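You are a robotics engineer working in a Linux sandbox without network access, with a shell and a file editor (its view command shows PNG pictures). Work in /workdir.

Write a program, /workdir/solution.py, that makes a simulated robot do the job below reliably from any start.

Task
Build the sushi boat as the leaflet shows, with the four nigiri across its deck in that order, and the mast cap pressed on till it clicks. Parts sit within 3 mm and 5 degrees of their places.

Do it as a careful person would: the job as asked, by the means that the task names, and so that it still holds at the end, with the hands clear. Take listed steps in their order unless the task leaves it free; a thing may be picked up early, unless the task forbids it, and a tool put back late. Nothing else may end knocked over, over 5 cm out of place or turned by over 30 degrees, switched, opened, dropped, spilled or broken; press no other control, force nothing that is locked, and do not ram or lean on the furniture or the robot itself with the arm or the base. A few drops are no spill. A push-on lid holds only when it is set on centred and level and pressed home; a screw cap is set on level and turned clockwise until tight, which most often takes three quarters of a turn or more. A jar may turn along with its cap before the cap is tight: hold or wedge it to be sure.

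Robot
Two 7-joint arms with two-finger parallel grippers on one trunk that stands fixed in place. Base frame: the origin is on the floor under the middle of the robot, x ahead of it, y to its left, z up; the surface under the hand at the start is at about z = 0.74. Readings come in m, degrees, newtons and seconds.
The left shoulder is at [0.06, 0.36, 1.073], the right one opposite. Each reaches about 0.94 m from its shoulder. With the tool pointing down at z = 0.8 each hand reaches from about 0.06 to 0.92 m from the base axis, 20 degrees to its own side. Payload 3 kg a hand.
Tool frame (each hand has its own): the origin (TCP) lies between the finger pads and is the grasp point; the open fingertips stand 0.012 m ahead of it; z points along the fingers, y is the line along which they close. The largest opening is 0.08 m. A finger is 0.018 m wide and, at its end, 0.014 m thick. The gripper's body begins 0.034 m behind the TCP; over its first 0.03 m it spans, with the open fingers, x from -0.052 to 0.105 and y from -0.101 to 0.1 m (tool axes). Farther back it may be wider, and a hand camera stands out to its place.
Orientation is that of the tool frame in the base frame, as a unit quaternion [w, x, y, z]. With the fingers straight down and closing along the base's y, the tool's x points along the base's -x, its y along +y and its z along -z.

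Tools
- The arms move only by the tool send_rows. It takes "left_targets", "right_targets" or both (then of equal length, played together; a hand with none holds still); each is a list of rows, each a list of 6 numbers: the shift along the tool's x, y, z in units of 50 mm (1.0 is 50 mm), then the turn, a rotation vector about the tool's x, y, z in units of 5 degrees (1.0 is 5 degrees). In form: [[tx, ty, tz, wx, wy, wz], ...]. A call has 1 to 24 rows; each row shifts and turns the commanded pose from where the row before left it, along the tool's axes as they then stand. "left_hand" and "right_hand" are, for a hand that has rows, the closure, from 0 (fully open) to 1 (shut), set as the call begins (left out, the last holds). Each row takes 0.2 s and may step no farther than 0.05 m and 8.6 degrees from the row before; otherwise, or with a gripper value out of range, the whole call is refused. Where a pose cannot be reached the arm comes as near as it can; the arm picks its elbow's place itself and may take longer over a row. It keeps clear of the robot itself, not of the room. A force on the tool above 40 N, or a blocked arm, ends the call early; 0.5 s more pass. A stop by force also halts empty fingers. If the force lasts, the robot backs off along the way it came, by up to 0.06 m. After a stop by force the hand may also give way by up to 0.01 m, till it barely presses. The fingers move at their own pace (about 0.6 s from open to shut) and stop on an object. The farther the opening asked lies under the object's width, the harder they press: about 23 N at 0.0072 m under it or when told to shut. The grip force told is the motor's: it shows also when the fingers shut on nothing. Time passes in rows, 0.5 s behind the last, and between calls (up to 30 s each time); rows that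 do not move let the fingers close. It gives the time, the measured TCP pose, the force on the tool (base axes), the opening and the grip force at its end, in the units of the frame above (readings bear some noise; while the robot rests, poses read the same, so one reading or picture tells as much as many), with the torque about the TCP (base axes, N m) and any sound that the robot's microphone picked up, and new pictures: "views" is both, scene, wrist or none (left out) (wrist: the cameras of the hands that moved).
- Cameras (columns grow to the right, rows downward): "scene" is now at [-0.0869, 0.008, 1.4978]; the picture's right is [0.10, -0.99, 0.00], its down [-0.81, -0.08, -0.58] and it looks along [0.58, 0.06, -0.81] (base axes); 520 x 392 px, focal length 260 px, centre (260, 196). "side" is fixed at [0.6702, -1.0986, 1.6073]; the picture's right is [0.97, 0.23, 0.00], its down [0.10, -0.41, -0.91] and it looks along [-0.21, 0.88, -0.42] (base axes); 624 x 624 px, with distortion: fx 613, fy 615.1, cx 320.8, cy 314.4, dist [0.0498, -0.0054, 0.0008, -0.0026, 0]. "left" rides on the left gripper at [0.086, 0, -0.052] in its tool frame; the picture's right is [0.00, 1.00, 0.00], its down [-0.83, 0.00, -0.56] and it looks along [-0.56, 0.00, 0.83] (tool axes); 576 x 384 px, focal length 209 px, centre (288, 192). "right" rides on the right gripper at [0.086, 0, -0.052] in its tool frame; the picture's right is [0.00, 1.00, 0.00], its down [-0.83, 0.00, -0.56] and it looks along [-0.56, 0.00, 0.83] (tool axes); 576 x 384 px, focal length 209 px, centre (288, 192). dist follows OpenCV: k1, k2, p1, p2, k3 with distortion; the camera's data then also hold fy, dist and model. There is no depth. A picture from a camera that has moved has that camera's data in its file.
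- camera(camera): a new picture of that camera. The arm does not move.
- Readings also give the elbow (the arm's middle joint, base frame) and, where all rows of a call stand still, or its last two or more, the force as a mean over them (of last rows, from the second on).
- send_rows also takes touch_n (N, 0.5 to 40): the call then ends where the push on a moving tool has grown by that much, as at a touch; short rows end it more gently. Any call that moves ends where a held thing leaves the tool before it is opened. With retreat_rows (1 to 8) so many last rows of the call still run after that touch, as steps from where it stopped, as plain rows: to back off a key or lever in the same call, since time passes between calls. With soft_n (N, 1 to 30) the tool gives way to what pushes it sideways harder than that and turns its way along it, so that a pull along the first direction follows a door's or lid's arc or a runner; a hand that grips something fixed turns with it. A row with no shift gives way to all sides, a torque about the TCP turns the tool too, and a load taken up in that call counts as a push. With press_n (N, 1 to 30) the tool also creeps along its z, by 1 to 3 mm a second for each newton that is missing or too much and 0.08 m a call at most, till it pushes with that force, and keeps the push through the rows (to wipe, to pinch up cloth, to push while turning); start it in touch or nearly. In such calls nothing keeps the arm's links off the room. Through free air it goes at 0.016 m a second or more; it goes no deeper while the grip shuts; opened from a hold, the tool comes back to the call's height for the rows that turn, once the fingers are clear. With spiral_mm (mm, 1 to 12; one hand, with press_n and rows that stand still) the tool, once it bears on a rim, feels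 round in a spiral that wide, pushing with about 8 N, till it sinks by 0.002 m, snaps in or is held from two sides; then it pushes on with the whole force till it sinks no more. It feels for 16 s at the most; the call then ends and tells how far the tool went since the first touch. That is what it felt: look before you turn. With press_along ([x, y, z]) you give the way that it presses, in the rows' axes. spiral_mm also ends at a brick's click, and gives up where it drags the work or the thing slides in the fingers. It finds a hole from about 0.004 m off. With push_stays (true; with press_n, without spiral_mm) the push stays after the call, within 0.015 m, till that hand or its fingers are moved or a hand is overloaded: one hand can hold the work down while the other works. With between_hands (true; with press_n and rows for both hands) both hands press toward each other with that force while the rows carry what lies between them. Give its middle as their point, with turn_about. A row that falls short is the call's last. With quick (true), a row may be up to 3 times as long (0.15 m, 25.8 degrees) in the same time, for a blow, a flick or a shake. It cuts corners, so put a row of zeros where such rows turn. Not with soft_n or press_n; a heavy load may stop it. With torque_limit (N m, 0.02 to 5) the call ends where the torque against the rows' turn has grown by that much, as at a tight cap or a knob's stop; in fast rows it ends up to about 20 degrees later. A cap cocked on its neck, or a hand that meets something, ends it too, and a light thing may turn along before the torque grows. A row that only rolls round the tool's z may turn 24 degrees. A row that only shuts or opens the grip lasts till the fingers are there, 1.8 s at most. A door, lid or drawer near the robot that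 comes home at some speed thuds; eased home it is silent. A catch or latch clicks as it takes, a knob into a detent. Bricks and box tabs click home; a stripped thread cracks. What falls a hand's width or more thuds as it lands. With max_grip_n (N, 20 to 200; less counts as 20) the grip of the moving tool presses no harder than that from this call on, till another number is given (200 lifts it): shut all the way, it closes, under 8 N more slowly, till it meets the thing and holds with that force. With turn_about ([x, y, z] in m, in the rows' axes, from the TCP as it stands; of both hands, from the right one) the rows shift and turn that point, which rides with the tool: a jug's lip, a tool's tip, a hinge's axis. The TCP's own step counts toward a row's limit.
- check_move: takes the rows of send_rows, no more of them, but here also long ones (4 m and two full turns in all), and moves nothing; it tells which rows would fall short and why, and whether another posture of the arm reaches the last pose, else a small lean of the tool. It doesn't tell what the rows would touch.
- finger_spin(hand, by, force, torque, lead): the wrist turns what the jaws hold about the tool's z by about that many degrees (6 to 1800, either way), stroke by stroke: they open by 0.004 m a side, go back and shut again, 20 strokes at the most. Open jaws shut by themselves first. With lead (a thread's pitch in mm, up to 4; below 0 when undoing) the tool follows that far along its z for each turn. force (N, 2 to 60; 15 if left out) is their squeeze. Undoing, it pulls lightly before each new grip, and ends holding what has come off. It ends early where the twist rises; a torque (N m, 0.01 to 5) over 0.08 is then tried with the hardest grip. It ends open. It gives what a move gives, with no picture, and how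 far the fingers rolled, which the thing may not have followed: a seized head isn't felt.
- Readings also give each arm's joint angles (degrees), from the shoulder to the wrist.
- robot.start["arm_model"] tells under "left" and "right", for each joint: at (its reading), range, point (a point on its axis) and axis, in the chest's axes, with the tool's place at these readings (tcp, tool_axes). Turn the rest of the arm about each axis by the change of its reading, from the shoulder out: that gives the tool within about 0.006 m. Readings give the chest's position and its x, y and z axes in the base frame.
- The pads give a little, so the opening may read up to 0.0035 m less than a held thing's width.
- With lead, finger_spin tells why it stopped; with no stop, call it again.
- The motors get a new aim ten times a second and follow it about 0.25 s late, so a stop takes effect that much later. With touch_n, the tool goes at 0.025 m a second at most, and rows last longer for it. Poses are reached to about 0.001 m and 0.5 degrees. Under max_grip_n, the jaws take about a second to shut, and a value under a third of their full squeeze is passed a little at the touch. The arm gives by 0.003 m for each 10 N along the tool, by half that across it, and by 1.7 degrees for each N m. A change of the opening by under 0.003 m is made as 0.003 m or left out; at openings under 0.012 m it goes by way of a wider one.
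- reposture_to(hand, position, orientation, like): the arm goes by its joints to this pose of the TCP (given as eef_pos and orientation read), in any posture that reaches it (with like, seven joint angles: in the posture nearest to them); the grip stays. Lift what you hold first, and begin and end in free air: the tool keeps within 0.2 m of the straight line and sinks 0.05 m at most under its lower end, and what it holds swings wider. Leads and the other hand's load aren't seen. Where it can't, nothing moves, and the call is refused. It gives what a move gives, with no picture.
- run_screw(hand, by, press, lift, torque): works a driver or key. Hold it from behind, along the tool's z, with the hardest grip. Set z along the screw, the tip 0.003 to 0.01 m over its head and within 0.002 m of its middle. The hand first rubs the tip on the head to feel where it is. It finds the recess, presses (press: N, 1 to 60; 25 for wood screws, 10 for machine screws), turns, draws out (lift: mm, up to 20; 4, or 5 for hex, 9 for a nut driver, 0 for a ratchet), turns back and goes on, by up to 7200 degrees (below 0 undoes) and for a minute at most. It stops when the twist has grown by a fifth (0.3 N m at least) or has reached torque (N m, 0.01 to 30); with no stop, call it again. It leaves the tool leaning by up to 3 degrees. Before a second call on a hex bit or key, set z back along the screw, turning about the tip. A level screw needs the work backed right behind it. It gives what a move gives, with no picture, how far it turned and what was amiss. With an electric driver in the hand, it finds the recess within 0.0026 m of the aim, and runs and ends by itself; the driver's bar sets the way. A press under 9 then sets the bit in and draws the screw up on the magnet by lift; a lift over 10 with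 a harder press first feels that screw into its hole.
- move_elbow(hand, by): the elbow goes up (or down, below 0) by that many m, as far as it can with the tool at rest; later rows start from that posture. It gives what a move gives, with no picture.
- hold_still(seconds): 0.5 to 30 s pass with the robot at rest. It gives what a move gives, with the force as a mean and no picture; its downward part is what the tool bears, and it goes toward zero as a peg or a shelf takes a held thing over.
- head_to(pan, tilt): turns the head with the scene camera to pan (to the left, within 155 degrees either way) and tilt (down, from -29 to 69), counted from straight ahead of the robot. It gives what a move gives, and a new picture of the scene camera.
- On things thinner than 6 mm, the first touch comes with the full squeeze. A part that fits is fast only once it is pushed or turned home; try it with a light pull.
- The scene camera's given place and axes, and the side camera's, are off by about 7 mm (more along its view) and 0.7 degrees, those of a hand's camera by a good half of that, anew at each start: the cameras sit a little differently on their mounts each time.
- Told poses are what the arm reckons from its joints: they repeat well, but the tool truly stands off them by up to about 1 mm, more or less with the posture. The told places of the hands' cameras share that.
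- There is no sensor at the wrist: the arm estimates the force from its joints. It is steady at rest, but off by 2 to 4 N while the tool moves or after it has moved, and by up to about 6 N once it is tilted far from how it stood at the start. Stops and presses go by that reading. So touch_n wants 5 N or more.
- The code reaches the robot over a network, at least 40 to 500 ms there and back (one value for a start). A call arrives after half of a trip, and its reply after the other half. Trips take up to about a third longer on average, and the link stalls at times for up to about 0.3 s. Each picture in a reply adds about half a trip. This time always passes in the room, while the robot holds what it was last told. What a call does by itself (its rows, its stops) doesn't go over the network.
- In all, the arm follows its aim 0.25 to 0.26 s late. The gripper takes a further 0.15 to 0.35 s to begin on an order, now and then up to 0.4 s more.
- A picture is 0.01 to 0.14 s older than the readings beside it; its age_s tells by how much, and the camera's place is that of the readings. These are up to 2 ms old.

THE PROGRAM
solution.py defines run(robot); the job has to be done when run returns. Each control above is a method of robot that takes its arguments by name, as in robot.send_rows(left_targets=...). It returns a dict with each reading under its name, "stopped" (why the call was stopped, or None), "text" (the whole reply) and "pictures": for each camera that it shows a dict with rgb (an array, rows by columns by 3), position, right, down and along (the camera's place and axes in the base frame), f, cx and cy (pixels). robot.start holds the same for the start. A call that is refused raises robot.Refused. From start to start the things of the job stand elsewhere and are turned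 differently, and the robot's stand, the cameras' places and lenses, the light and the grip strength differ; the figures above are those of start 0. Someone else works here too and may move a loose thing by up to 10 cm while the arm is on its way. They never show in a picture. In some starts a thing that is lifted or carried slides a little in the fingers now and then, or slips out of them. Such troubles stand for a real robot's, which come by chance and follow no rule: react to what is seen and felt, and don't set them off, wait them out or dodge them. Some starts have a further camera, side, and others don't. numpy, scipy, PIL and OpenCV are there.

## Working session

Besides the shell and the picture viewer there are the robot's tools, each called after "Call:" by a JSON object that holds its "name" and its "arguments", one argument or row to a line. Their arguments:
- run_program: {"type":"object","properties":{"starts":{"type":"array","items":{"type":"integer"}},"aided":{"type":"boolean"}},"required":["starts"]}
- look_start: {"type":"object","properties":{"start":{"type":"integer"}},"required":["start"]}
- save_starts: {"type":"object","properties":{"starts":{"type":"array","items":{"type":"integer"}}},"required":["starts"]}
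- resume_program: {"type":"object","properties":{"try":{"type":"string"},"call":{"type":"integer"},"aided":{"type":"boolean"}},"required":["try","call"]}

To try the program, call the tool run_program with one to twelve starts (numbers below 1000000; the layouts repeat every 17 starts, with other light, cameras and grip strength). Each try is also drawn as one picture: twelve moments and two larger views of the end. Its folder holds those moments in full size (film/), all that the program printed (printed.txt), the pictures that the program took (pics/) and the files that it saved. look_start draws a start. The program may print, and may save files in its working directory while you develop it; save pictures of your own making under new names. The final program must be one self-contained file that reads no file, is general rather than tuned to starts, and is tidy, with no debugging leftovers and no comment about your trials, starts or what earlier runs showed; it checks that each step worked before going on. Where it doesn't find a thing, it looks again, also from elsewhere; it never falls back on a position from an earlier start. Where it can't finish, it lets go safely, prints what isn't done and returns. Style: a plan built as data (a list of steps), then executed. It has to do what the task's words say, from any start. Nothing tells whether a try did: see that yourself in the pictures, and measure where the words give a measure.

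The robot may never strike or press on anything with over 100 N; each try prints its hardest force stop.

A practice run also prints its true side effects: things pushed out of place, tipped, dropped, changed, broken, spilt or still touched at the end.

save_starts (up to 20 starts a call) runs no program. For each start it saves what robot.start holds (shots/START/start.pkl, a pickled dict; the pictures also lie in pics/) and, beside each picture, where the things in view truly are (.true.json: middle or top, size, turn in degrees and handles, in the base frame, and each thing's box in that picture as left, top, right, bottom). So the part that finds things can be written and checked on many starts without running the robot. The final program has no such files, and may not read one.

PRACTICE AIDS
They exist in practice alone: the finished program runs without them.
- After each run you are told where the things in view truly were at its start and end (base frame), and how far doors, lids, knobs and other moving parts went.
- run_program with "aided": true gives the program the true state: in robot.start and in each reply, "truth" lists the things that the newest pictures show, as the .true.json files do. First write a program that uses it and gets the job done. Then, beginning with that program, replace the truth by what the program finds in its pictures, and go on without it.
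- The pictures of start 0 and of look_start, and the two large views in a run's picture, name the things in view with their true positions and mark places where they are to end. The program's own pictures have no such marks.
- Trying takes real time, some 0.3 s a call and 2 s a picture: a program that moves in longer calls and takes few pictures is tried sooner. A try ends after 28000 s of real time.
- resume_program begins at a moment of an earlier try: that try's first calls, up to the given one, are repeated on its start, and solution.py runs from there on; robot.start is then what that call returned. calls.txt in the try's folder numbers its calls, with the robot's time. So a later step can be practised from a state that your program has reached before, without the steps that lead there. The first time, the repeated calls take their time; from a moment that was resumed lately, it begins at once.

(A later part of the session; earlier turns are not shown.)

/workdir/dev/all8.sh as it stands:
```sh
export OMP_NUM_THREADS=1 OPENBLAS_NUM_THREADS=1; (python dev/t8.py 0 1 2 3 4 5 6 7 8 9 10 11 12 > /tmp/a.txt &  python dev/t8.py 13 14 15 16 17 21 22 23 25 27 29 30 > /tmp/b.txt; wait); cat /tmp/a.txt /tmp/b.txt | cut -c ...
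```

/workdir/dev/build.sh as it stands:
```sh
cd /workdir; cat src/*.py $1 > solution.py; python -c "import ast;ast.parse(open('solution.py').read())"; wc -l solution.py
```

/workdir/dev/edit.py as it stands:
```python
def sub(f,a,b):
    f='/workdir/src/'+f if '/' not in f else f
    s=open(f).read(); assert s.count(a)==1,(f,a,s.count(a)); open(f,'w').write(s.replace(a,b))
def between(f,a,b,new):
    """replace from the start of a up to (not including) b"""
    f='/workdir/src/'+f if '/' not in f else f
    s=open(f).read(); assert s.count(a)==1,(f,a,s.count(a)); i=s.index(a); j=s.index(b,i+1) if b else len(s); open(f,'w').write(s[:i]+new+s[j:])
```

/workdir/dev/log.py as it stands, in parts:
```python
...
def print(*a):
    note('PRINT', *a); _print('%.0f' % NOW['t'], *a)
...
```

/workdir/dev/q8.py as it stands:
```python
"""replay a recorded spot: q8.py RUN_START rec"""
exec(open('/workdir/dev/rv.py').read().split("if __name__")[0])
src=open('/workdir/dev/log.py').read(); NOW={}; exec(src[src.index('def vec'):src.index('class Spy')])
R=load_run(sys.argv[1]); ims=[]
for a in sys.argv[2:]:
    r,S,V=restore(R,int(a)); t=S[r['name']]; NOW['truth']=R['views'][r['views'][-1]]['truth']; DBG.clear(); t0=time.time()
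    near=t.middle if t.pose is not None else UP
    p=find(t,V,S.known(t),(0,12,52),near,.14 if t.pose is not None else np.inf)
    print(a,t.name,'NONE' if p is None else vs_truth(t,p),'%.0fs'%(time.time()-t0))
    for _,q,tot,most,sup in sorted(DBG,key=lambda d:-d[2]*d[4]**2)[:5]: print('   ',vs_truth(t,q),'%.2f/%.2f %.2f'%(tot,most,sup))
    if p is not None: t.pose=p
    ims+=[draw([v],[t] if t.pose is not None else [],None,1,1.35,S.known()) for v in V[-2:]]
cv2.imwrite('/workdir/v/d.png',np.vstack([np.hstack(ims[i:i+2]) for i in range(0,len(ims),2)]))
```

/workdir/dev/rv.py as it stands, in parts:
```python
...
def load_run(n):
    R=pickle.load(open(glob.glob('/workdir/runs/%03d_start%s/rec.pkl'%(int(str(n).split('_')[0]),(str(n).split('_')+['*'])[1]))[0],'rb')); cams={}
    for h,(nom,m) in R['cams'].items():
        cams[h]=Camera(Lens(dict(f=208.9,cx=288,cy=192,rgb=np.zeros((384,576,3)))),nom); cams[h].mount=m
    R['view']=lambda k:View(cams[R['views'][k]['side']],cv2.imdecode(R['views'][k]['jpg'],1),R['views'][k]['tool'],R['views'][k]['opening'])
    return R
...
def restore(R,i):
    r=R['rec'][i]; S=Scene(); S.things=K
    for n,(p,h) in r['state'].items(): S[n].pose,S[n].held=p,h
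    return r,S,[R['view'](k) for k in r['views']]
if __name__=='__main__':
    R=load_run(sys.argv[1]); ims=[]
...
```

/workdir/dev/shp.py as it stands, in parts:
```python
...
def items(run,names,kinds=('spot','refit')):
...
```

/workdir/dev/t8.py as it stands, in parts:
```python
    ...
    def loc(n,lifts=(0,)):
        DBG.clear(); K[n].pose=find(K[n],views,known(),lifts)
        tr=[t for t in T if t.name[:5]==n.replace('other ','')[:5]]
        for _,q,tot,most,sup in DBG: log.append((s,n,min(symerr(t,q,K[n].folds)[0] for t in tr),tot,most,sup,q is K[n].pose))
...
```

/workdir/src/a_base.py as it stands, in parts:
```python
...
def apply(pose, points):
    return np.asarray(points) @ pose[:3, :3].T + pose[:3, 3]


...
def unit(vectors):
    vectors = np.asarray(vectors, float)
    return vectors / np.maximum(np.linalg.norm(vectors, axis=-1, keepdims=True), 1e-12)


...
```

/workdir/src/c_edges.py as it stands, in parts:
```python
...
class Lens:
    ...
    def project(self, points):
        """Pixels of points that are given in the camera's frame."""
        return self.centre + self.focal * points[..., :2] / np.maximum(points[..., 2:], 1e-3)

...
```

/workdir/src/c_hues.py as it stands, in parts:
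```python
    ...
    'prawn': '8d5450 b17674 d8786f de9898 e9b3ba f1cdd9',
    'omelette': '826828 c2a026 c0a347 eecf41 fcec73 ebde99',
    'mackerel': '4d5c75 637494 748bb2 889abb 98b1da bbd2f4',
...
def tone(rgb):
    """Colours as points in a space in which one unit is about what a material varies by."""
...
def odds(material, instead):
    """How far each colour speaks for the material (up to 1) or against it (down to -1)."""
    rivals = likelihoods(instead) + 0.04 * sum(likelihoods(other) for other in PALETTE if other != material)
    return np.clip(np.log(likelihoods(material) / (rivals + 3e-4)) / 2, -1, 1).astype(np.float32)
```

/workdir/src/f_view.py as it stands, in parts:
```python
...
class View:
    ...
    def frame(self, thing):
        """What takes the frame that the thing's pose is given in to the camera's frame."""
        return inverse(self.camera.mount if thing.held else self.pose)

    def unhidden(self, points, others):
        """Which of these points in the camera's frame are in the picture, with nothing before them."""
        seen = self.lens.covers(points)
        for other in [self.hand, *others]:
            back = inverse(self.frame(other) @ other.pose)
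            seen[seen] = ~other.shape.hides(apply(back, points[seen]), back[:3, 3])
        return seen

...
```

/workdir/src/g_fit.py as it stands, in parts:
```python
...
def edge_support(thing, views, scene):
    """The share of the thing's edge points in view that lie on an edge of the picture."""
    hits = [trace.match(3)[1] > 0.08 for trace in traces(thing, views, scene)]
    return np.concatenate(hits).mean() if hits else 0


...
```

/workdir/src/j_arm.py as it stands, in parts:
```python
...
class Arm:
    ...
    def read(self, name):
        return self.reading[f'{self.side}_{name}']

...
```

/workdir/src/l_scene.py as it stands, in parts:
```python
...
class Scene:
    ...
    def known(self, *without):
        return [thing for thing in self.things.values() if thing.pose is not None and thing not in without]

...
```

View /workdir/v/d.png

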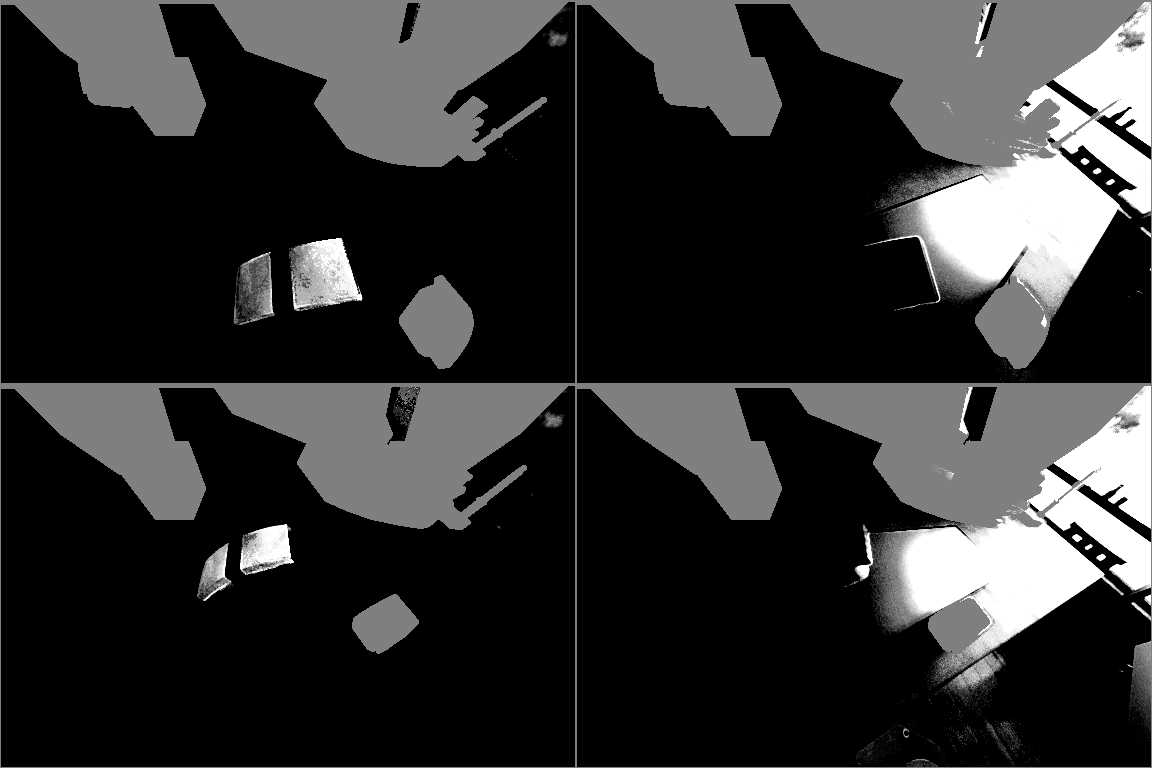

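```bash
cd /workdir && export OMP_NUM_THREADS=1 OPENBLAS_NUM_THREADS=1 && cat > dev/pal.py <<'E'
"""colours on the fitted things that the palette explains poorly"""
exec(open('/workdir/dev/rv.py').read().split("if __name__")[0])
from scipy.cluster.vq import kmeans2
cols={}
for n in sys.argv[1:]:
    R=load_run(n)
    for i,r in enumerate(R['rec']):
        if r['kind']!='spot' or r['result'][0] is None: continue
        r,S,V=restore(R,i); t=S[r['name']]; t.pose=r['result'][0]
        if edge_support(t,V,S.known())<(0.55 if t.name!='cap' else .25): continue
        sk=t.shape.skin
        for v in V:
            P=v.frame(t)@t.pose; pts=apply(P,sk.points); nr=sk.normals@P[:3,:3].T
            ok=(-(unit(pts)*nr).sum(1)>.3)&(pts[:,2]<.4); ok[ok]=v.unhidden(pts[ok]+nr[ok]*.0005,S.known())
            px=np.round(v.lens.project(pts[ok])).astype(int)
            flat=cv2.morphologyEx(v.rgb,cv2.MORPH_GRADIENT,np.ones((3,3))).max(2)<22
            for m in set(sk.colours[ok])-{''}:
                k=px[(sk.colours[ok]==m)]; k=k[flat[k[:,1],k[:,0]]]
                if len(k): cols.setdefault(m,[]).append(v.rgb[k[:,1],k[:,0]][np.random.permutation(len(k))[:60]])
for m,c in cols.items():
    c=np.vstack(c).astype(int); q=c//4; o=odds(m,'table')[(q[:,0]*64+q[:,1])*64+q[:,2]]; bad=c[o<.3]
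    s='%-9s n%d mean%.2f poor%.2f '%(m,len(c),o.mean(),len(bad)/len(c))
    if len(bad)>30:
        ce,l=kmeans2(tone(bad),4,minit='++',seed=0)
        s+=' '.join('%s(%.0f%%)'%(bytes(np.median(bad[l==k],0).astype(np.uint8)).hex(),100*(l==k).sum()/len(c)) for k in range(4) if (l==k).any())
    print(s)
E
python dev/pal.py 25_4 25_6 25_8 25_10 22_3 2>&1 | tail -20
```

```text
Traceback (most recent call last):
  File "/workdir/dev/pal.py", line 8, in <module>
    if r['kind']!='spot' or r['result'][0] is None: continue
                            ~^^^^^^^^^^
KeyError: 'result'
```

```bash
cd /workdir && export OMP_NUM_THREADS=1 OPENBLAS_NUM_THREADS=1 && sed -i "s/or r\['result'\]\[0\] is None/or r.get('result',[None])[0] is None/" dev/pal.py && python dev/pal.py 25_4 25_6 25_8 25_10 22_3 2>&1 | tail -20
```

```text
walnut    n4368 mean-0.20 poor0.84 573e37(49%) 171004(7%) 181210(19%) 80767f(10%)
pine      n4901 mean0.81 poor0.10 321f0f(3%) b1aeaf(1%) 4f3923(4%) 31261f(2%)
paper     n2396 mean0.75 poor0.10 4d2225(2%) 7e6872(4%) 4b5433(2%) 25242a(2%)
slate     n2792 mean0.88 poor0.06 edcada(1%) 921f28(1%) 0e0808(1%) 261e1d(3%)
green     n3884 mean0.84 poor0.09 20220d(4%) e7ffff(1%) 0b0b04(2%) 352e24(2%)
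red       n5926 mean0.82 poor0.09 fcf6fe(5%) 2d1611(2%) 1d0303(1%) 986175(0%)
omelette  n2075 mean0.88 poor0.06 784903(1%) f8fdde(2%) 3d2205(1%) fefffe(3%)
rice      n2223 mean0.30 poor0.35 58514d(5%) 2a2018(10%) 4a3929(13%) 0e0d0c(7%)
prawn     n2112 mean0.65 poor0.19 fdf2fb(17%) 5e2c20(1%) 996d63(0%) b8999a(0%)
mackerel  n2022 mean0.92 poor0.05 5d606e(3%) ddf1f5(2%) 2f251e(1%) 16161b(0%)
brass     n849 mean0.79 poor0.14 fffffb(4%) 4c331d(4%) 100701(2%) 1b0f07(4%)
blue      n2138 mean0.72 poor0.16 121821(3%) 191213(4%) becdf1(6%) 2a2227(3%)
tuna      n2679 mean0.97 poor0.02 e5bbe1(0%) 290606(0%) 241210(0%) 1d0503(1%)
cloth     n282 mean-0.21 poor0.78 817576(56%) 090504(12%) 101328(2%) 322420(8%)
```

```bash
cd /workdir && export OMP_NUM_THREADS=1 OPENBLAS_NUM_THREADS=1 && python - <<'E'
exec(open('dev/edit.py').read())
sub('c_hues.py',"'omelette': '826828 c2a026","'omelette': '8a5c06 b4840c 826828 c2a026")
sub('c_hues.py','''    """How far each colour speaks for the material (up to 1) or against it (down to -1)."""
''','''    """How far each colour speaks for the material (up to 1) or against it (down to -1). Glare looks like rice."""
    most = 0.25 if material == 'rice' else 1
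''')
sub('c_hues.py',"/ 2, -1, 1)","/ 2, -1, most)")
E
python dev/q8.py 25_6 81; sed -i 's/K\[n\].pose=find(K\[n\],views,known(),lifts)/K[n].pose=find(K[n],views,known(),lifts,UP,np.inf)/' dev/t8.py; mkdir -p data/old && cp data/found*.pk data/old/
```

```text
81 omelette err[0.9 -0.5 -2.3] yaw9.7 tilt55/53 3s
    err[0.9 -0.5 -2.3] yaw9.7 tilt55/53 0.19/0.34 0.54
    err[2.4 -23.8 -3.0] yaw16.5 tilt26/53 0.07/0.31 0.27
    err[2.1 3.5 1.0] yaw7.0 tilt47/53 0.13/0.34 0.16
    err[7.6 -14.9 2.4] yaw89.6 tilt35/53 0.03/0.29 0.28
    err[-8.9 -17.4 -1.3] yaw-85.0 tilt66/53 0.05/0.32 0.15
```

View /workdir/v/d.png

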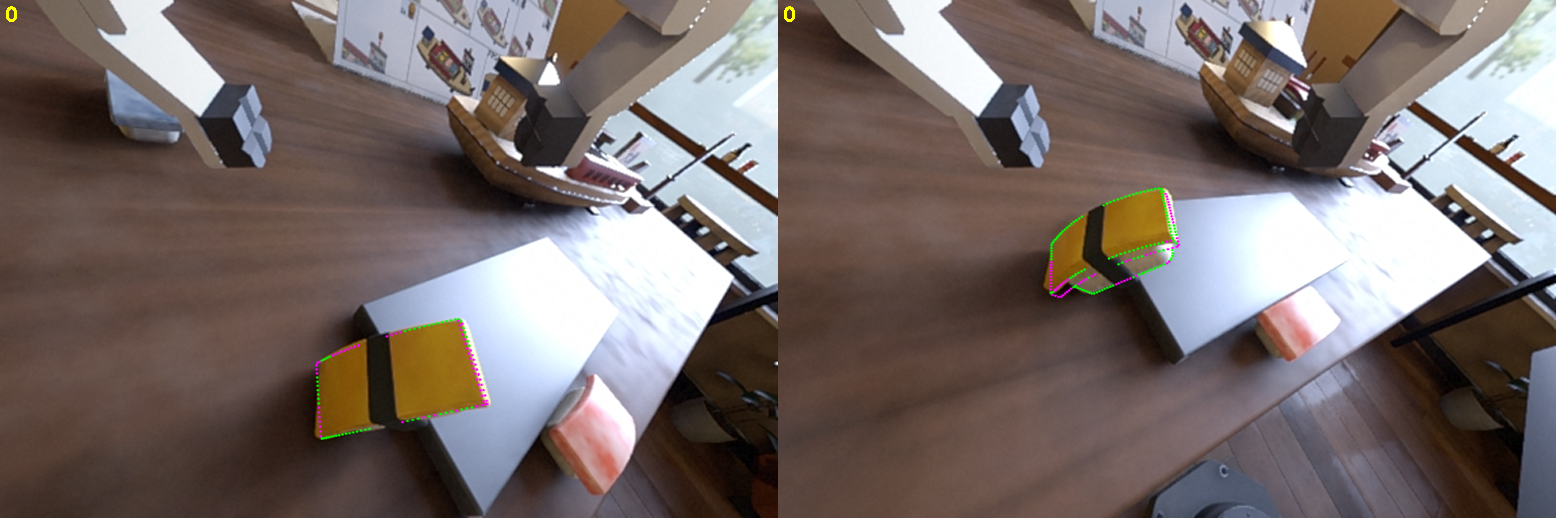

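```bash
cd /workdir && bash dev/build.sh dev/log.py && python -c "import ast;ast.parse(open('solution.py').read())" && (nohup bash dev/all8.sh > /tmp/all8.txt 2>&1 &) ; sleep 1; echo ok
```

```text
1972 solution.py
ok
```

Call:
{"name": "run_program", "arguments": {
  "starts": [4,6,10],
  "aided": true
}}

```text
start 4: the program ran to its end; ended at 1945 s after 907 calls; force stops 0; side effects: none; picture: runs/026_start4/film.png
truly, at the start (base frame, m): boat hull middle [0.636, 0.089, 0.782], turned -93.0 degrees; bamboo deck middle [0.434, 0.07, 0.754], turned -83.0 degrees; boat cabin middle [0.557, 0.577, 0.763], turned -139.0 degrees; cabin roof middle [0.601, 0.37, 0.756], turned -103.0 degrees; boat railing middle [0.5, -0.167, 0.752], turned 100.0 degrees; boat railing middle [0.44, -0.234, 0.752], turned 96.0 degrees; boat mast middle [0.575, -0.285, 0.834], turned -90.0 degrees; boat sail middle [0.66, -0.247, 0.809], turned -90.0 degrees; tuna nigiri middle [0.677, 0.496, 0.753], turned -172.0 degrees; omelette nigiri middle [0.706, 0.379, 0.753], turned 63.0 degrees; prawn nigiri middle [0.465, 0.206, 0.753], turned -100.0 degrees; mackerel nigiri middle [0.458, 0.335, 0.765], turned -6.0 degrees; mast cap middle [0.459, -0.407, 0.749], turned -180.0 degrees; sushi slate middle [0.462, 0.351, 0.746], turned -85.0 degrees
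truly, at the end (base frame, m): boat hull middle [0.636, 0.089, 0.782], turned -93.0 degrees; bamboo deck middle [0.638, 0.134, 0.794], turned -93.0 degrees; boat cabin middle [0.645, 0.283, 0.815], turned 178.0 degrees; cabin roof middle [0.645, 0.283, 0.846], turned -3.0 degrees; boat railing middle [0.577, 0.137, 0.804], turned 87.0 degrees; boat railing middle [0.7, 0.132, 0.804], turned 87.0 degrees; boat mast middle [0.63, -0.025, 0.87], turned -93.0 degrees; boat sail middle [0.63, -0.024, 0.903], turned -93.0 degrees; tuna nigiri middle [0.642, 0.204, 0.805], turned 88.0 degrees; omelette nigiri middle [0.639, 0.158, 0.805], turned 88.0 degrees; prawn nigiri middle [0.636, 0.113, 0.805], turned -93.0 degrees; mackerel nigiri middle [0.634, 0.067, 0.805], turned -92.0 degrees; mast cap middle [0.531, -0.166, 0.749], turned -158.0 degrees; sushi slate middle [0.462, 0.351, 0.746], turned -85.0 degrees
764 moved: prawn 52 at 764.2
1075 moved: mackerel 19 at 1074.9
1092 moved: mackerel 14 at 1092.5
1202 Setback: the mackerel slipped out
1708 Setback: stopped in row 7 (right hand): the held thing left the tool; the commanded pose is now the measured one
1882 Setback: cannot find the hull
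1896 Setback: stopped in row 3 (right hand): the held thing left the tool; the commanded pose is now the measured one
1896 Stopped: stopped in row 3 (right hand): the held thing left the tool; the commanded pose is now the measured one. Not done: build in cap, press home cap
1906 Setback: the cap slipped out
cpu 358 s, 251 pictures

start 6: the program ran to its end; ended at 1393 s after 701 calls; force stops 0; side effects: none; picture: runs/026_start6/film.png
truly, at the start (base frame, m): boat hull middle [0.607, -0.034, 0.782], turned -93.0 degrees; bamboo deck middle [0.446, -0.011, 0.754], turned -86.0 degrees; boat cabin middle [0.687, 0.36, 0.763], turned 136.0 degrees; cabin roof middle [0.604, 0.269, 0.756], turned -74.0 degrees; boat railing middle [0.407, -0.296, 0.752], turned -105.0 degrees; boat railing middle [0.477, -0.305, 0.752], turned -78.0 degrees; boat mast middle [0.575, -0.385, 0.834], turned -90.0 degrees; boat sail middle [0.66, -0.347, 0.809], turned -90.0 degrees; tuna nigiri middle [0.395, 0.165, 0.76], turned 102.0 degrees; omelette nigiri middle [0.434, 0.371, 0.763], turned 161.0 degrees; prawn nigiri middle [0.381, 0.273, 0.753], turned 6.0 degrees; mackerel nigiri middle [0.614, 0.44, 0.753], turned 94.0 degrees; mast cap middle [0.729, -0.105, 0.749], turned -156.0 degrees; sushi slate middle [0.445, 0.248, 0.746], turned -82.0 degrees; sushi boat leaflet middle [0.879, 0.058, 0.873], turned -90.0 degrees
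truly, at the end (base frame, m): boat hull middle [0.607, -0.034, 0.782], turned -93.0 degrees; bamboo deck middle [0.61, 0.011, 0.794], turned -93.0 degrees; boat cabin middle [0.616, 0.159, 0.815], turned -3.0 degrees; cabin roof middle [0.616, 0.16, 0.846], turned 177.0 degrees; boat railing middle [0.548, 0.015, 0.804], turned -93.0 degrees; boat railing middle [0.671, 0.009, 0.804], turned 87.0 degrees; boat mast middle [0.602, -0.148, 0.87], turned 177.0 degrees; boat sail middle [0.601, -0.147, 0.903], turned -93.0 degrees; tuna nigiri middle [0.612, 0.082, 0.805], turned 88.0 degrees; omelette nigiri middle [0.61, 0.035, 0.805], turned 87.0 degrees; prawn nigiri middle [0.608, -0.012, 0.805], turned -93.0 degrees; mackerel nigiri middle [0.606, -0.057, 0.805], turned -93.0 degrees; mast cap middle [0.405, -0.244, 0.749], turned 161.0 degrees; sushi slate middle [0.445, 0.248, 0.746], turned -82.0 degrees
931 Setback: a finger met something at the cap
1388 Stopped: too many tries. Not done: build in cap, press home cap
cpu 353 s, 193 pictures

start 10: the program ran to its end; ended at 408 s after 208 calls; force stops 0; side effects: none; picture: runs/026_start10/film.png
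truly, at the start (base frame, m): boat hull middle [0.555, 0.074, 0.782], turned -90.0 degrees; bamboo deck middle [0.397, 0.109, 0.754], turned 92.0 degrees; boat cabin middle [0.56, 0.353, 0.763], turned 10.0 degrees; cabin roof middle [0.533, 0.514, 0.756], turned 99.0 degrees; boat railing middle [0.361, -0.234, 0.752], turned -58.0 degrees; boat railing middle [0.677, -0.033, 0.752], turned -97.0 degrees; boat mast middle [0.525, -0.285, 0.834], turned -90.0 degrees; boat sail middle [0.61, -0.247, 0.809], turned -90.0 degrees; tuna nigiri middle [0.463, 0.365, 0.761], turned 62.0 degrees; omelette nigiri middle [0.633, 0.467, 0.753], turned -32.0 degrees; prawn nigiri middle [0.379, 0.356, 0.765], turned 121.0 degrees; mackerel nigiri middle [0.348, 0.466, 0.753], turned 13.0 degrees; mast cap middle [0.35, -0.039, 0.749], turned 179.0 degrees; sushi slate middle [0.402, 0.355, 0.746], turned -97.0 degrees
truly, at the end (base frame, m): boat hull middle [0.555, 0.074, 0.782], turned -90.0 degrees; bamboo deck middle [0.554, 0.12, 0.794], turned -90.0 degrees; boat cabin middle [0.56, 0.353, 0.763], turned 10.0 degrees; cabin roof middle [0.533, 0.514, 0.756], turned 99.0 degrees; boat railing middle [0.493, 0.12, 0.804], turned -90.0 degrees; boat railing middle [0.617, 0.12, 0.804], turned 90.0 degrees; boat mast middle [0.525, -0.285, 0.834], turned -90.0 degrees; boat sail middle [0.61, -0.247, 0.809], turned -90.0 degrees; tuna nigiri middle [0.463, 0.365, 0.761], turned 62.0 degrees; omelette nigiri middle [0.633, 0.467, 0.753], turned -32.0 degrees; prawn nigiri middle [0.379, 0.356, 0.765], turned 121.0 degrees; mackerel nigiri middle [0.348, 0.466, 0.753], turned 13.0 degrees; mast cap middle [0.35, -0.039, 0.749], turned 179.0 degrees; sushi slate middle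 [0.402, 0.355, 0.746], turned -97.0 degrees
388 moved: other railing 24 at 387.5
388 Setback: found no way to grip the other railing
392 Setback: found no way to grip the other railing
395 Setback: found no way to grip the other railing
398 Setback: found no way to grip the other railing
401 Setback: found no way to grip the other railing
401 Stopped: found no way to grip the other railing. Not done: build in other railing, build in cabin, build in roof, build in tuna, build in omelette, build in prawn, build in mackerel, build in mast, build in sail, build in cap, press home cap
cpu 112 s, 60 pictures
```

```bash
cd /workdir; cat /tmp/all8.txt | cut -c1-200; echo; grep -n "other railing\|SEARCH\|PRINT" runs/026_start10/log.txt | tail -32 | cut -c1-170; tail -22 runs/026_start10/log.txt | head -12 | cut -c1-170
```

```text
 0 st 0.80/0.11 cams 0.2/0.03 0.3/0.04 59s
 1 st 0.80/0.15 cams 0.4/0.04 0.3/0.03 85s
 2 st 0.81/0.14 cams 0.2/0.03 0.7/0.09 152s
 3 st 0.78/0.16 cap 1/8  cams 0.4/0.01 0.4/0.04 68s
 4 st 0.68/0.15 cap 1/6  cams 0.9/0.11 1.2/0.16 81s
 5 st 0.78/0.10 leaf 7/0  cap 0/4  cams 0.2/0.03 0.3/0.05 72s
 6 st 0.82/0.14 cams 0.5/0.08 0.4/0.05 71s
 7 st 0.83/0.12 leaf 5/0  cams 0.5/0.06 1.0/0.14 63s
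 8 st 0.75/0.15 cams 0.2/0.02 0.3/0.05 66s
 9 st 0.75/0.07 mast 1/4  cap 1/4  cams 0.3/0.03 0.2/0.02 68s
10 st 0.76/0.08 cams 0.4/0.05 0.6/0.07 74s
11 st 0.85/0.09 mack 1/6  cap 2/19! cams 0.3/0.02 0.2/0.03 62s
12 st 0.80/0.09 leaf 8/0  cams 0.3/0.04 0.2/0.04 69s
13 st 0.77/0.12 cams 0.3/0.05 0.3/0.03 58s
14 st 0.85/0.19 leaf 9/0! cams 0.4/0.02 0.5/0.08 82s
15 st 0.82/0.16 cams 0.6/0.06 0.4/0.05 162s
16 st 0.72/0.07 leaf 6/0  cams 0.5/0.02 0.7/0.07 65s
17 st 0.84/0.09 cams 0.4/0.04 0.2/0.02 68s
21 st 0.74/0.08 leaf 3/0  cams 0.2/0.03 0.3/0.03 79s
22 st 0.80/0.10 cams 0.4/0.06 1.1/0.13 73s
23 st 0.78/0.13 cams 0.3/0.04 0.1/0.01 63s
25 st 0.70/0.07 cap 5/167! cams 0.4/0.02 0.9/0.10 71s
27 st 0.78/0.16 cams 0.3/0.04 0.2/0.02 70s
29 st 0.75/0.11 leaf 6/0  cams 0.4/0.03 0.4/0.02 74s
30 st 0.81/0.10 omelette NONE! cams 0.4/0.05 0.2/0.02 99s

6:  69.8  #5 spot other railing 14 views ratio0.72 sup0.65 moved0 err[-0.6 0.2 0.3] yaw0.3 tilt0/0
66: 298.7 APPROACH other railing right cost0.5 w12 open30 lean0 [0.0 0.0 22.0] call 153
67: 318.5  #39 spot other railing 2 views ratio1.15 sup0.95 moved1 err[-0.6 -0.1 0.5] yaw0.3 tilt0/0
69: 318.5 GRASP other railing
71: 334.2  #40 other railing held 0.70 err[-0.8 -0.3 0.1] yaw-0.5 tilt0/0
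73: 334.2 INSERT other railing call 168
74: 343.1  #41 other railing held 0.77 err[0.0 0.0 -0.0] yaw-0.1 tilt0/1
76: 348.7  #43 other railing held 0.75 err[-0.8 -0.4 -0.0] yaw0.1 tilt1/0
78: 352.8  #45 other railing held 0.85 err[-0.0 0.1 -0.4] yaw0.2 tilt0/1
80: 360.2  #47 other railing held 0.85 err[-0.0 0.8 -0.9] yaw0.1 tilt0/0
82: 360.2 RELEASE other railing F [0.0 -1.8 0.3]
84: 369.5  #49 other railing  0.82>0.95  [-0.0 0.8 -2.4 0.1 0.2 -0.0] err[0.3 -0.4 -1.5] yaw0.0 tilt0/0
85: 369.5 NOT IN PLACE other railing
86: 369.5 APPROACH other railing right cost0.0 w12 open30 lean0 [0.0 0.0 22.0] call 191
87: 378.1  #50 spot other railing 2 views ratio1.17 sup0.65 moved9 err[0.7 -1.8 -10.9] yaw0.2 tilt0/0
89: 378.1 APPROACH other railing right cost2.0 w12 open24 lean0 [0.0 0.0 28.0] call 196
90: 387.5  #51 spot other railing 2 views ratio1.17 sup1.00 moved24 err[3.6 17.5 -25.4] yaw-3.6 tilt0/0
91: 387.5 PRINT moved: other railing 24 at 387.5
93: 387.5 PRINT Setback: found no way to grip the other railing
95: 392.0 PRINT Setback: found no way to grip the other railing
97: 395.3 PRINT Setback: found no way to grip the other railing
99: 398.4 PRINT Setback: found no way to grip the other railing
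101: 401.4 PRINT Setback: found no way to grip the other railing
102: 401.4 PRINT Stopped: found no way to grip the other railing. Not done: build in other railing, build in cabin, build in roof, build in tuna, build in omelette, build
 360.2   lowered True pecks 1 at [0.6 0.0 -0.6 -0.1 -0.0 0.0]
 360.2 RELEASE other railing F [0.0 -1.8 0.3]
 369.5  #48 hull  0.86>0.87  [0.3 -0.4 0.3 0.1 -0.1 0.0] err[-0.0 -1.1 0.4] yaw0.0 tilt0/0
 369.5  #49 other railing  0.82>0.95  [-0.0 0.8 -2.4 0.1 0.2 -0.0] err[0.3 -0.4 -1.5] yaw0.0 tilt0/0
 369.5 NOT IN PLACE other railing
 369.5 APPROACH other railing right cost0.0 w12 open30 lean0 [0.0 0.0 22.0] call 191
 378.1  #50 spot other railing 2 views ratio1.17 sup0.65 moved9 err[0.7 -1.8 -10.9] yaw0.2 tilt0/0
 378.1   shows True v57 0.84
 378.1 APPROACH other railing right cost2.0 w12 open24 lean0 [0.0 0.0 28.0] call 196
 387.5  #51 spot other railing 2 views ratio1.17 sup1.00 moved24 err[3.6 17.5 -25.4] yaw-3.6 tilt0/0
 387.5 PRINT moved: other railing 24 at 387.5
 387.5   shows True v59 1.00
```

```bash
cd /workdir && awk '$1>1180 && $1<1300' runs/026_start4/log.txt | cut -c1-170 | head -30; echo ...; awk '$1>1560' runs/026_start4/log.txt | cut -c1-170 | head -60
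```

```text
1182.1   squeezed 59.2/2.5
1186.5  #115 mackerel held 0.63 err[0.7 0.3 0.5] yaw-0.4 tilt0/0
1186.5   gap59.2 force2.3 in hand [0.4 -0.3 0.8 0.0 -0.0 -0.0]
1186.5 INSERT mackerel call 575
1189.7   stop: None heard thud F [1.4 2.6 1.1]
1201.5 PRINT Setback: the mackerel slipped out
1201.5 RECOVER
1204.5 SEARCH mackerel
1230.6  #117 spot mackerel 4 views NOT FOUND
...
1564.8  #152 hull  0.86>0.88  [-0.1 0.1 1.0 0.0 -0.0 0.0] err[0.3 -0.1 1.0] yaw0.2 tilt0/0
1564.8  #153 mast  0.49>0.58  [-0.3 0.3 -0.0 -0.0 -0.0 0.0] err[0.1 -0.1 1.4] yaw0.2 tilt0/0
1564.8  #154 sail  0.49>0.59  [0.3 0.7 -0.9 -0.2 0.1 0.1] err[0.4 -0.4 -0.0] yaw0.3 tilt0/0
1564.8 IN PLACE sail
1564.8 APPROACH cap right cost3.1 w18 open24 lean10 [-4.3 0.0 15.2] call 768
1583.5  #155 spot cap 2 views ratio0.92 sup0.54 moved1 err[0.3 0.3 -0.4] yaw-9.2 tilt85/85
1583.5   shows True v208 0.50
1583.5 APPROACH cap right cost2.1 w18 open30 lean10 [-6.3 0.0 15.7] call 774
1601.7  #156 spot cap 2 views ratio0.94 sup0.56 moved1 err[0.4 -0.0 0.1] yaw-11.1 tilt85/85
1601.7   shows True v210 0.54
1601.7 GRASP cap
1608.0   shows True v211 0.35
1617.3  #157 cap held 0.39 err[0.5 0.2 -0.1] yaw-10.3 tilt85/85
1617.3   gap17.1 force34.3 in hand [-0.2 0.2 -0.2 -0.0 -0.0 -0.0]
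1617.3 PARK cap
1621.8  #158 cap held 0.48 err[-0.1 0.0 -0.1] yaw-11.0 tilt85/85
1628.7   lowered True pecks 1 at [0.2 -0.0 -0.2 -0.1 -0.1 0.0]
1628.7 RELEASE cap F [0.2 2.3 5.1]
1632.9 APPROACH cap right cost3.1 w18 open24 lean5 [-4.5 0.0 14.0] call 796
1649.7  #159 spot cap 2 views ratio0.95 sup0.51 moved2 err[-0.1 0.5 0.0] yaw-26.0 tilt79/85
1649.7   shows True v216 0.51
1649.7 APPROACH cap right cost3.0 w18 open24 lean4 [-4.3 0.0 15.2] call 801
1668.0  #160 spot cap 2 views ratio0.94 sup0.43 moved1 err[-0.5 -0.1 0.1] yaw42.0 tilt85/85
1668.0   shows True v218 0.49
1668.0 APPROACH cap right cost3.1 w18 open24 lean5 [-4.5 0.0 14.0] call 806
1685.4  #161 spot cap 2 views ratio0.95 sup0.48 moved0 err[-0.5 -0.0 0.2] yaw43.3 tilt85/85
1685.4   shows True v220 0.56
1685.4 GRASP cap
1694.0   shows True v221 0.49
1703.2  #162 cap held 0.44 err[0.2 -0.3 0.1] yaw15.5 tilt85/85
1703.2   gap17.1 force34.1 in hand [-0.5 0.1 -0.2 -0.0 0.0 -0.0]
1703.2 INSERT cap call 820
1707.6   stop: stopped in row 7 (right hand): the held thing left the tool; heard thud F [-0.6 -0.3 3.5]
1707.6 PRINT Setback: stopped in row 7 (right hand): the held thing left the tool; the commanded pose is now the measured one
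1707.6 RECOVER
1707.6 SEARCH cap
1735.9  #163 spot cap 4 views ratio0.62 sup0.48 moved0 err[-0.3 -0.4 0.6] yaw-3.6 tilt85/86
1735.9 APPROACH cap right cost3.2 w18 open24 lean10 [-4.3 0.0 15.2] call 833
1760.1  #164 spot cap 2 views ratio0.95 sup0.56 moved1 err[-0.4 0.4 0.0] yaw-22.6 tilt85/86
1760.1   shows True v229 0.45
1760.1 APPROACH cap right cost3.7 w18 open24 lean5 [-4.5 0.0 14.0] call 839
1778.1  #165 spot cap 2 views ratio0.95 sup0.51 moved1 err[-0.1 -0.2 0.2] yaw-5.6 tilt85/86
1778.1   shows True v231 0.41
1778.1 GRASP cap
1788.3   shows True v232 0.55
1797.1  #166 cap held 0.39 err[-1.1 0.0 0.1] yaw-9.0 tilt85/86
1797.1   gap17.1 force33.8 in hand [0.3 0.1 -0.2 -0.0 -0.0 -0.0]
1797.1 INSERT cap call 854
1813.2  #167 cap held 0.37 err[-0.1 -0.5 -0.6] yaw-45.0 tilt0/2
1813.2  #168 hull  0.00>0.00 REJECTED [0.0 0.0 -0.0 0.0 0.0 0.0] err[0.3 -0.1 -0.0] yaw0.2 tilt0/0
1813.2 SEARCH hull
1836.1  #169 spot hull 3 views NOT FOUND
1882.5  #170 spot hull 9 views NOT FOUND
1882.5 PRINT Setback: cannot find the hull
1882.5 RECOVER
1882.5 INSERT cap call 889
1896.3   stop: stopped in row 3 (right hand): the held thing left the tool; heard thud F [-1.1 0.9 3.9]
1896.3 PRINT Setback: stopped in row 3 (right hand): the held thing left the tool; the commanded pose is now the measured one
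1896.3 PRINT Stopped: stopped in row 3 (right hand): the held thing left the tool; the commanded pose is now the measured one. Not done: build in cap, press home cap
1896.3 PARK cap
```

```bash
cd /workdir && grep -n "cap" runs/026_start6/log.txt | cut -c1-170 | head -60
```

```text
14:  70.0  #13 spot cap 14 views ratio0.90 sup0.35 moved0 err[0.1 -0.1 -0.0] yaw-21.2 tilt85/85
222: 884.4 APPROACH cap right cost4.0 w27 open39 lean5 [6.5 0.0 19.0] call 486
223: 922.8  #116 spot cap 2 views ratio0.97 sup0.44 moved0 err[0.1 -0.2 -0.1] yaw-27.9 tilt85/85
225: 922.8 GRASP cap
227: 931.1 PRINT Setback: a finger met something at the cap
229: 933.2 APPROACH cap right cost5.0 w27 open33 lean5 [6.5 0.0 14.0] call 500
230: 956.0  #117 spot cap 2 views ratio0.98 sup0.39 moved0 err[0.2 -0.2 -0.2] yaw-27.9 tilt85/85
232: 956.0 GRASP cap
234: 969.9  #118 cap held 0.13 err[2.3 -0.4 -0.6] yaw4.3 tilt85/85
236: 969.9 PARK cap
237: 979.8  #119 cap held 0.18 err[-2.4 1.0 -0.7] yaw3.4 tilt85/85
239: 985.6 RELEASE cap F [1.6 2.7 -1.0]
284:1131.0 APPROACH cap right cost3.0 w18 open24 lean5 [-4.5 0.0 14.0] call 603
285:1152.8  #146 spot cap 2 views ratio1.08 sup0.46 moved3 err[-0.4 -0.5 -0.2] yaw18.3 tilt85/85
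287:1152.8 APPROACH cap right cost3.0 w18 open24 lean5 [-4.5 0.0 14.0] call 609
288:1170.7  #147 spot cap 2 views ratio1.13 sup0.49 moved1 err[-1.0 -0.0 -0.8] yaw-44.5 tilt85/85
290:1170.7 APPROACH cap right cost2.0 w18 open30 lean5 [6.5 0.0 14.0] call 615
291:1198.7  #148 spot cap 2 views ratio0.99 sup0.43 moved1 err[-0.4 0.1 -0.2] yaw37.7 tilt85/85
293:1198.7 GRASP cap
295:1212.5  #149 cap held 0.27 err[-0.3 0.0 0.4] yaw18.5 tilt85/85
297:1212.5 PARK cap
298:1216.1  #150 cap held 0.25 err[-0.2 -0.1 -0.1] yaw20.3 tilt85/85
300:1219.2 RELEASE cap F [1.0 2.3 0.2]
301:1223.0 APPROACH cap right cost3.1 w18 open24 lean5 [-4.5 0.0 14.0] call 637
302:1244.6  #151 spot cap 2 views ratio1.06 sup0.42 moved1 err[-0.4 -0.1 -0.7] yaw0.2 tilt85/85
304:1244.6 APPROACH cap right cost2.1 w18 open30 lean5 [6.5 0.0 14.0] call 643
305:1270.8  #152 spot cap 2 views ratio1.03 sup0.36 moved1 err[-0.4 0.9 -0.7] yaw36.8 tilt85/85
307:1270.8 GRASP cap
309:1284.2  #153 cap held 0.29 err[-0.2 0.8 -0.7] yaw17.7 tilt85/85
311:1284.2 PARK cap
312:1286.4  #154 cap held 0.32 err[-0.4 0.5 -0.3] yaw17.6 tilt85/85
314:1292.4 RELEASE cap F [-1.5 1.1 0.5]
315:1296.0 APPROACH cap right cost3.1 w18 open24 lean5 [-4.5 0.0 14.0] call 665
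316:1317.9  #155 spot cap 2 views ratio1.02 sup0.41 moved1 err[-0.4 0.1 -0.5] yaw37.5 tilt85/85
318:1317.9 APPROACH cap right cost2.1 w18 open30 lean5 [6.5 0.0 14.0] call 671
319:1342.3  #156 spot cap 2 views ratio1.01 sup0.39 moved1 err[-0.2 0.8 -0.9] yaw37.7 tilt85/85
321:1342.3 GRASP cap
323:1359.0  #157 cap held 0.33 err[0.1 0.1 -0.3] yaw19.3 tilt85/85
325:1359.0 PARK cap
326:1363.5  #158 cap held 0.15 err[-0.9 0.7 -1.1] yaw21.3 tilt85/85
328:1366.6 RELEASE cap F [-0.1 2.1 0.6]
329:1370.4 APPROACH cap right cost3.2 w18 open24 lean5 [4.5 0.0 14.0] call 694
330:1388.3  #159 spot cap 2 views ratio0.96 sup0.30 moved1 err[-0.6 1.6 -0.6] yaw18.6 tilt85/85
332:1388.3 PRINT Stopped: too many tries. Not done: build in cap, press home cap
```

```bash
cd /workdir && export OMP_NUM_THREADS=1 OPENBLAS_NUM_THREADS=1 && grep -h "APPROACH cap" runs/025_start8/log.txt runs/022_start3/log.txt | cut -c1-120; awk '$1>1225 && $1<1420' runs/026_start4/log.txt | grep -v "hull\|held" | cut -c1-150 | head -20; python dev/rv.py 26_4 168+ 117+
```

```text
1177.3 APPROACH cap left cost0.0 w18 open36 lean6 [-4.3 0.0 15.2] call 655
1197.2 APPROACH cap left cost3.0 w18 open24 lean6 [4.5 0.0 14.0] call 661
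1155.7 APPROACH cap right cost0.0 w18 open36 lean5 [4.5 0.0 14.0] call 558
1230.6  #117 spot mackerel 4 views NOT FOUND
1311.0  #118 spot mackerel 16 views ratio0.94 sup0.71 moved0 err[1.5 0.4 1.6] yaw-0.4 tilt0/0
1311.0 APPROACH mackerel left cost0.0 w60 open78 lean0 [-0.0 0.0 17.3] call 638
1331.4  #119 spot mackerel 2 views ratio0.63 sup0.81 moved1 err[0.9 0.0 0.8] yaw0.5 tilt0/0
1331.4   shows True v173 0.92
1331.4 GRASP mackerel
1336.8   shows True v174 0.90
1352.8   squeezed 57.7/3.1
1357.2   gap57.7 force3.1 in hand [-0.2 -0.0 0.2 0.0 0.0 -0.0]
1357.2 INSERT mackerel call 661
1389.8   lowered True pecks 1 at [-0.3 -0.2 0.2 0.2 0.2 0.1]
1389.8 RELEASE mackerel F [-0.2 1.4 1.4]
1399.7  #128 mackerel  0.73>0.74  [-0.6 0.4 0.2 0.0 0.0 0.1] err[-0.3 0.5 0.5] yaw-0.6 tilt0/0
1399.7 IN PLACE mackerel
1399.7 APPROACH mast right cost0.0 w8 open26 lean0 [0.0 0.0 158.0] call 685
1417.0  #129 mast  0.70>0.77  [-0.1 -0.8 -0.1 0.0 0.0 1.5] err[0.0 -0.5 0.8] yaw1.5 tilt0/0
1417.0   shows True v184 0.76
1417.0 GRASP mast
```

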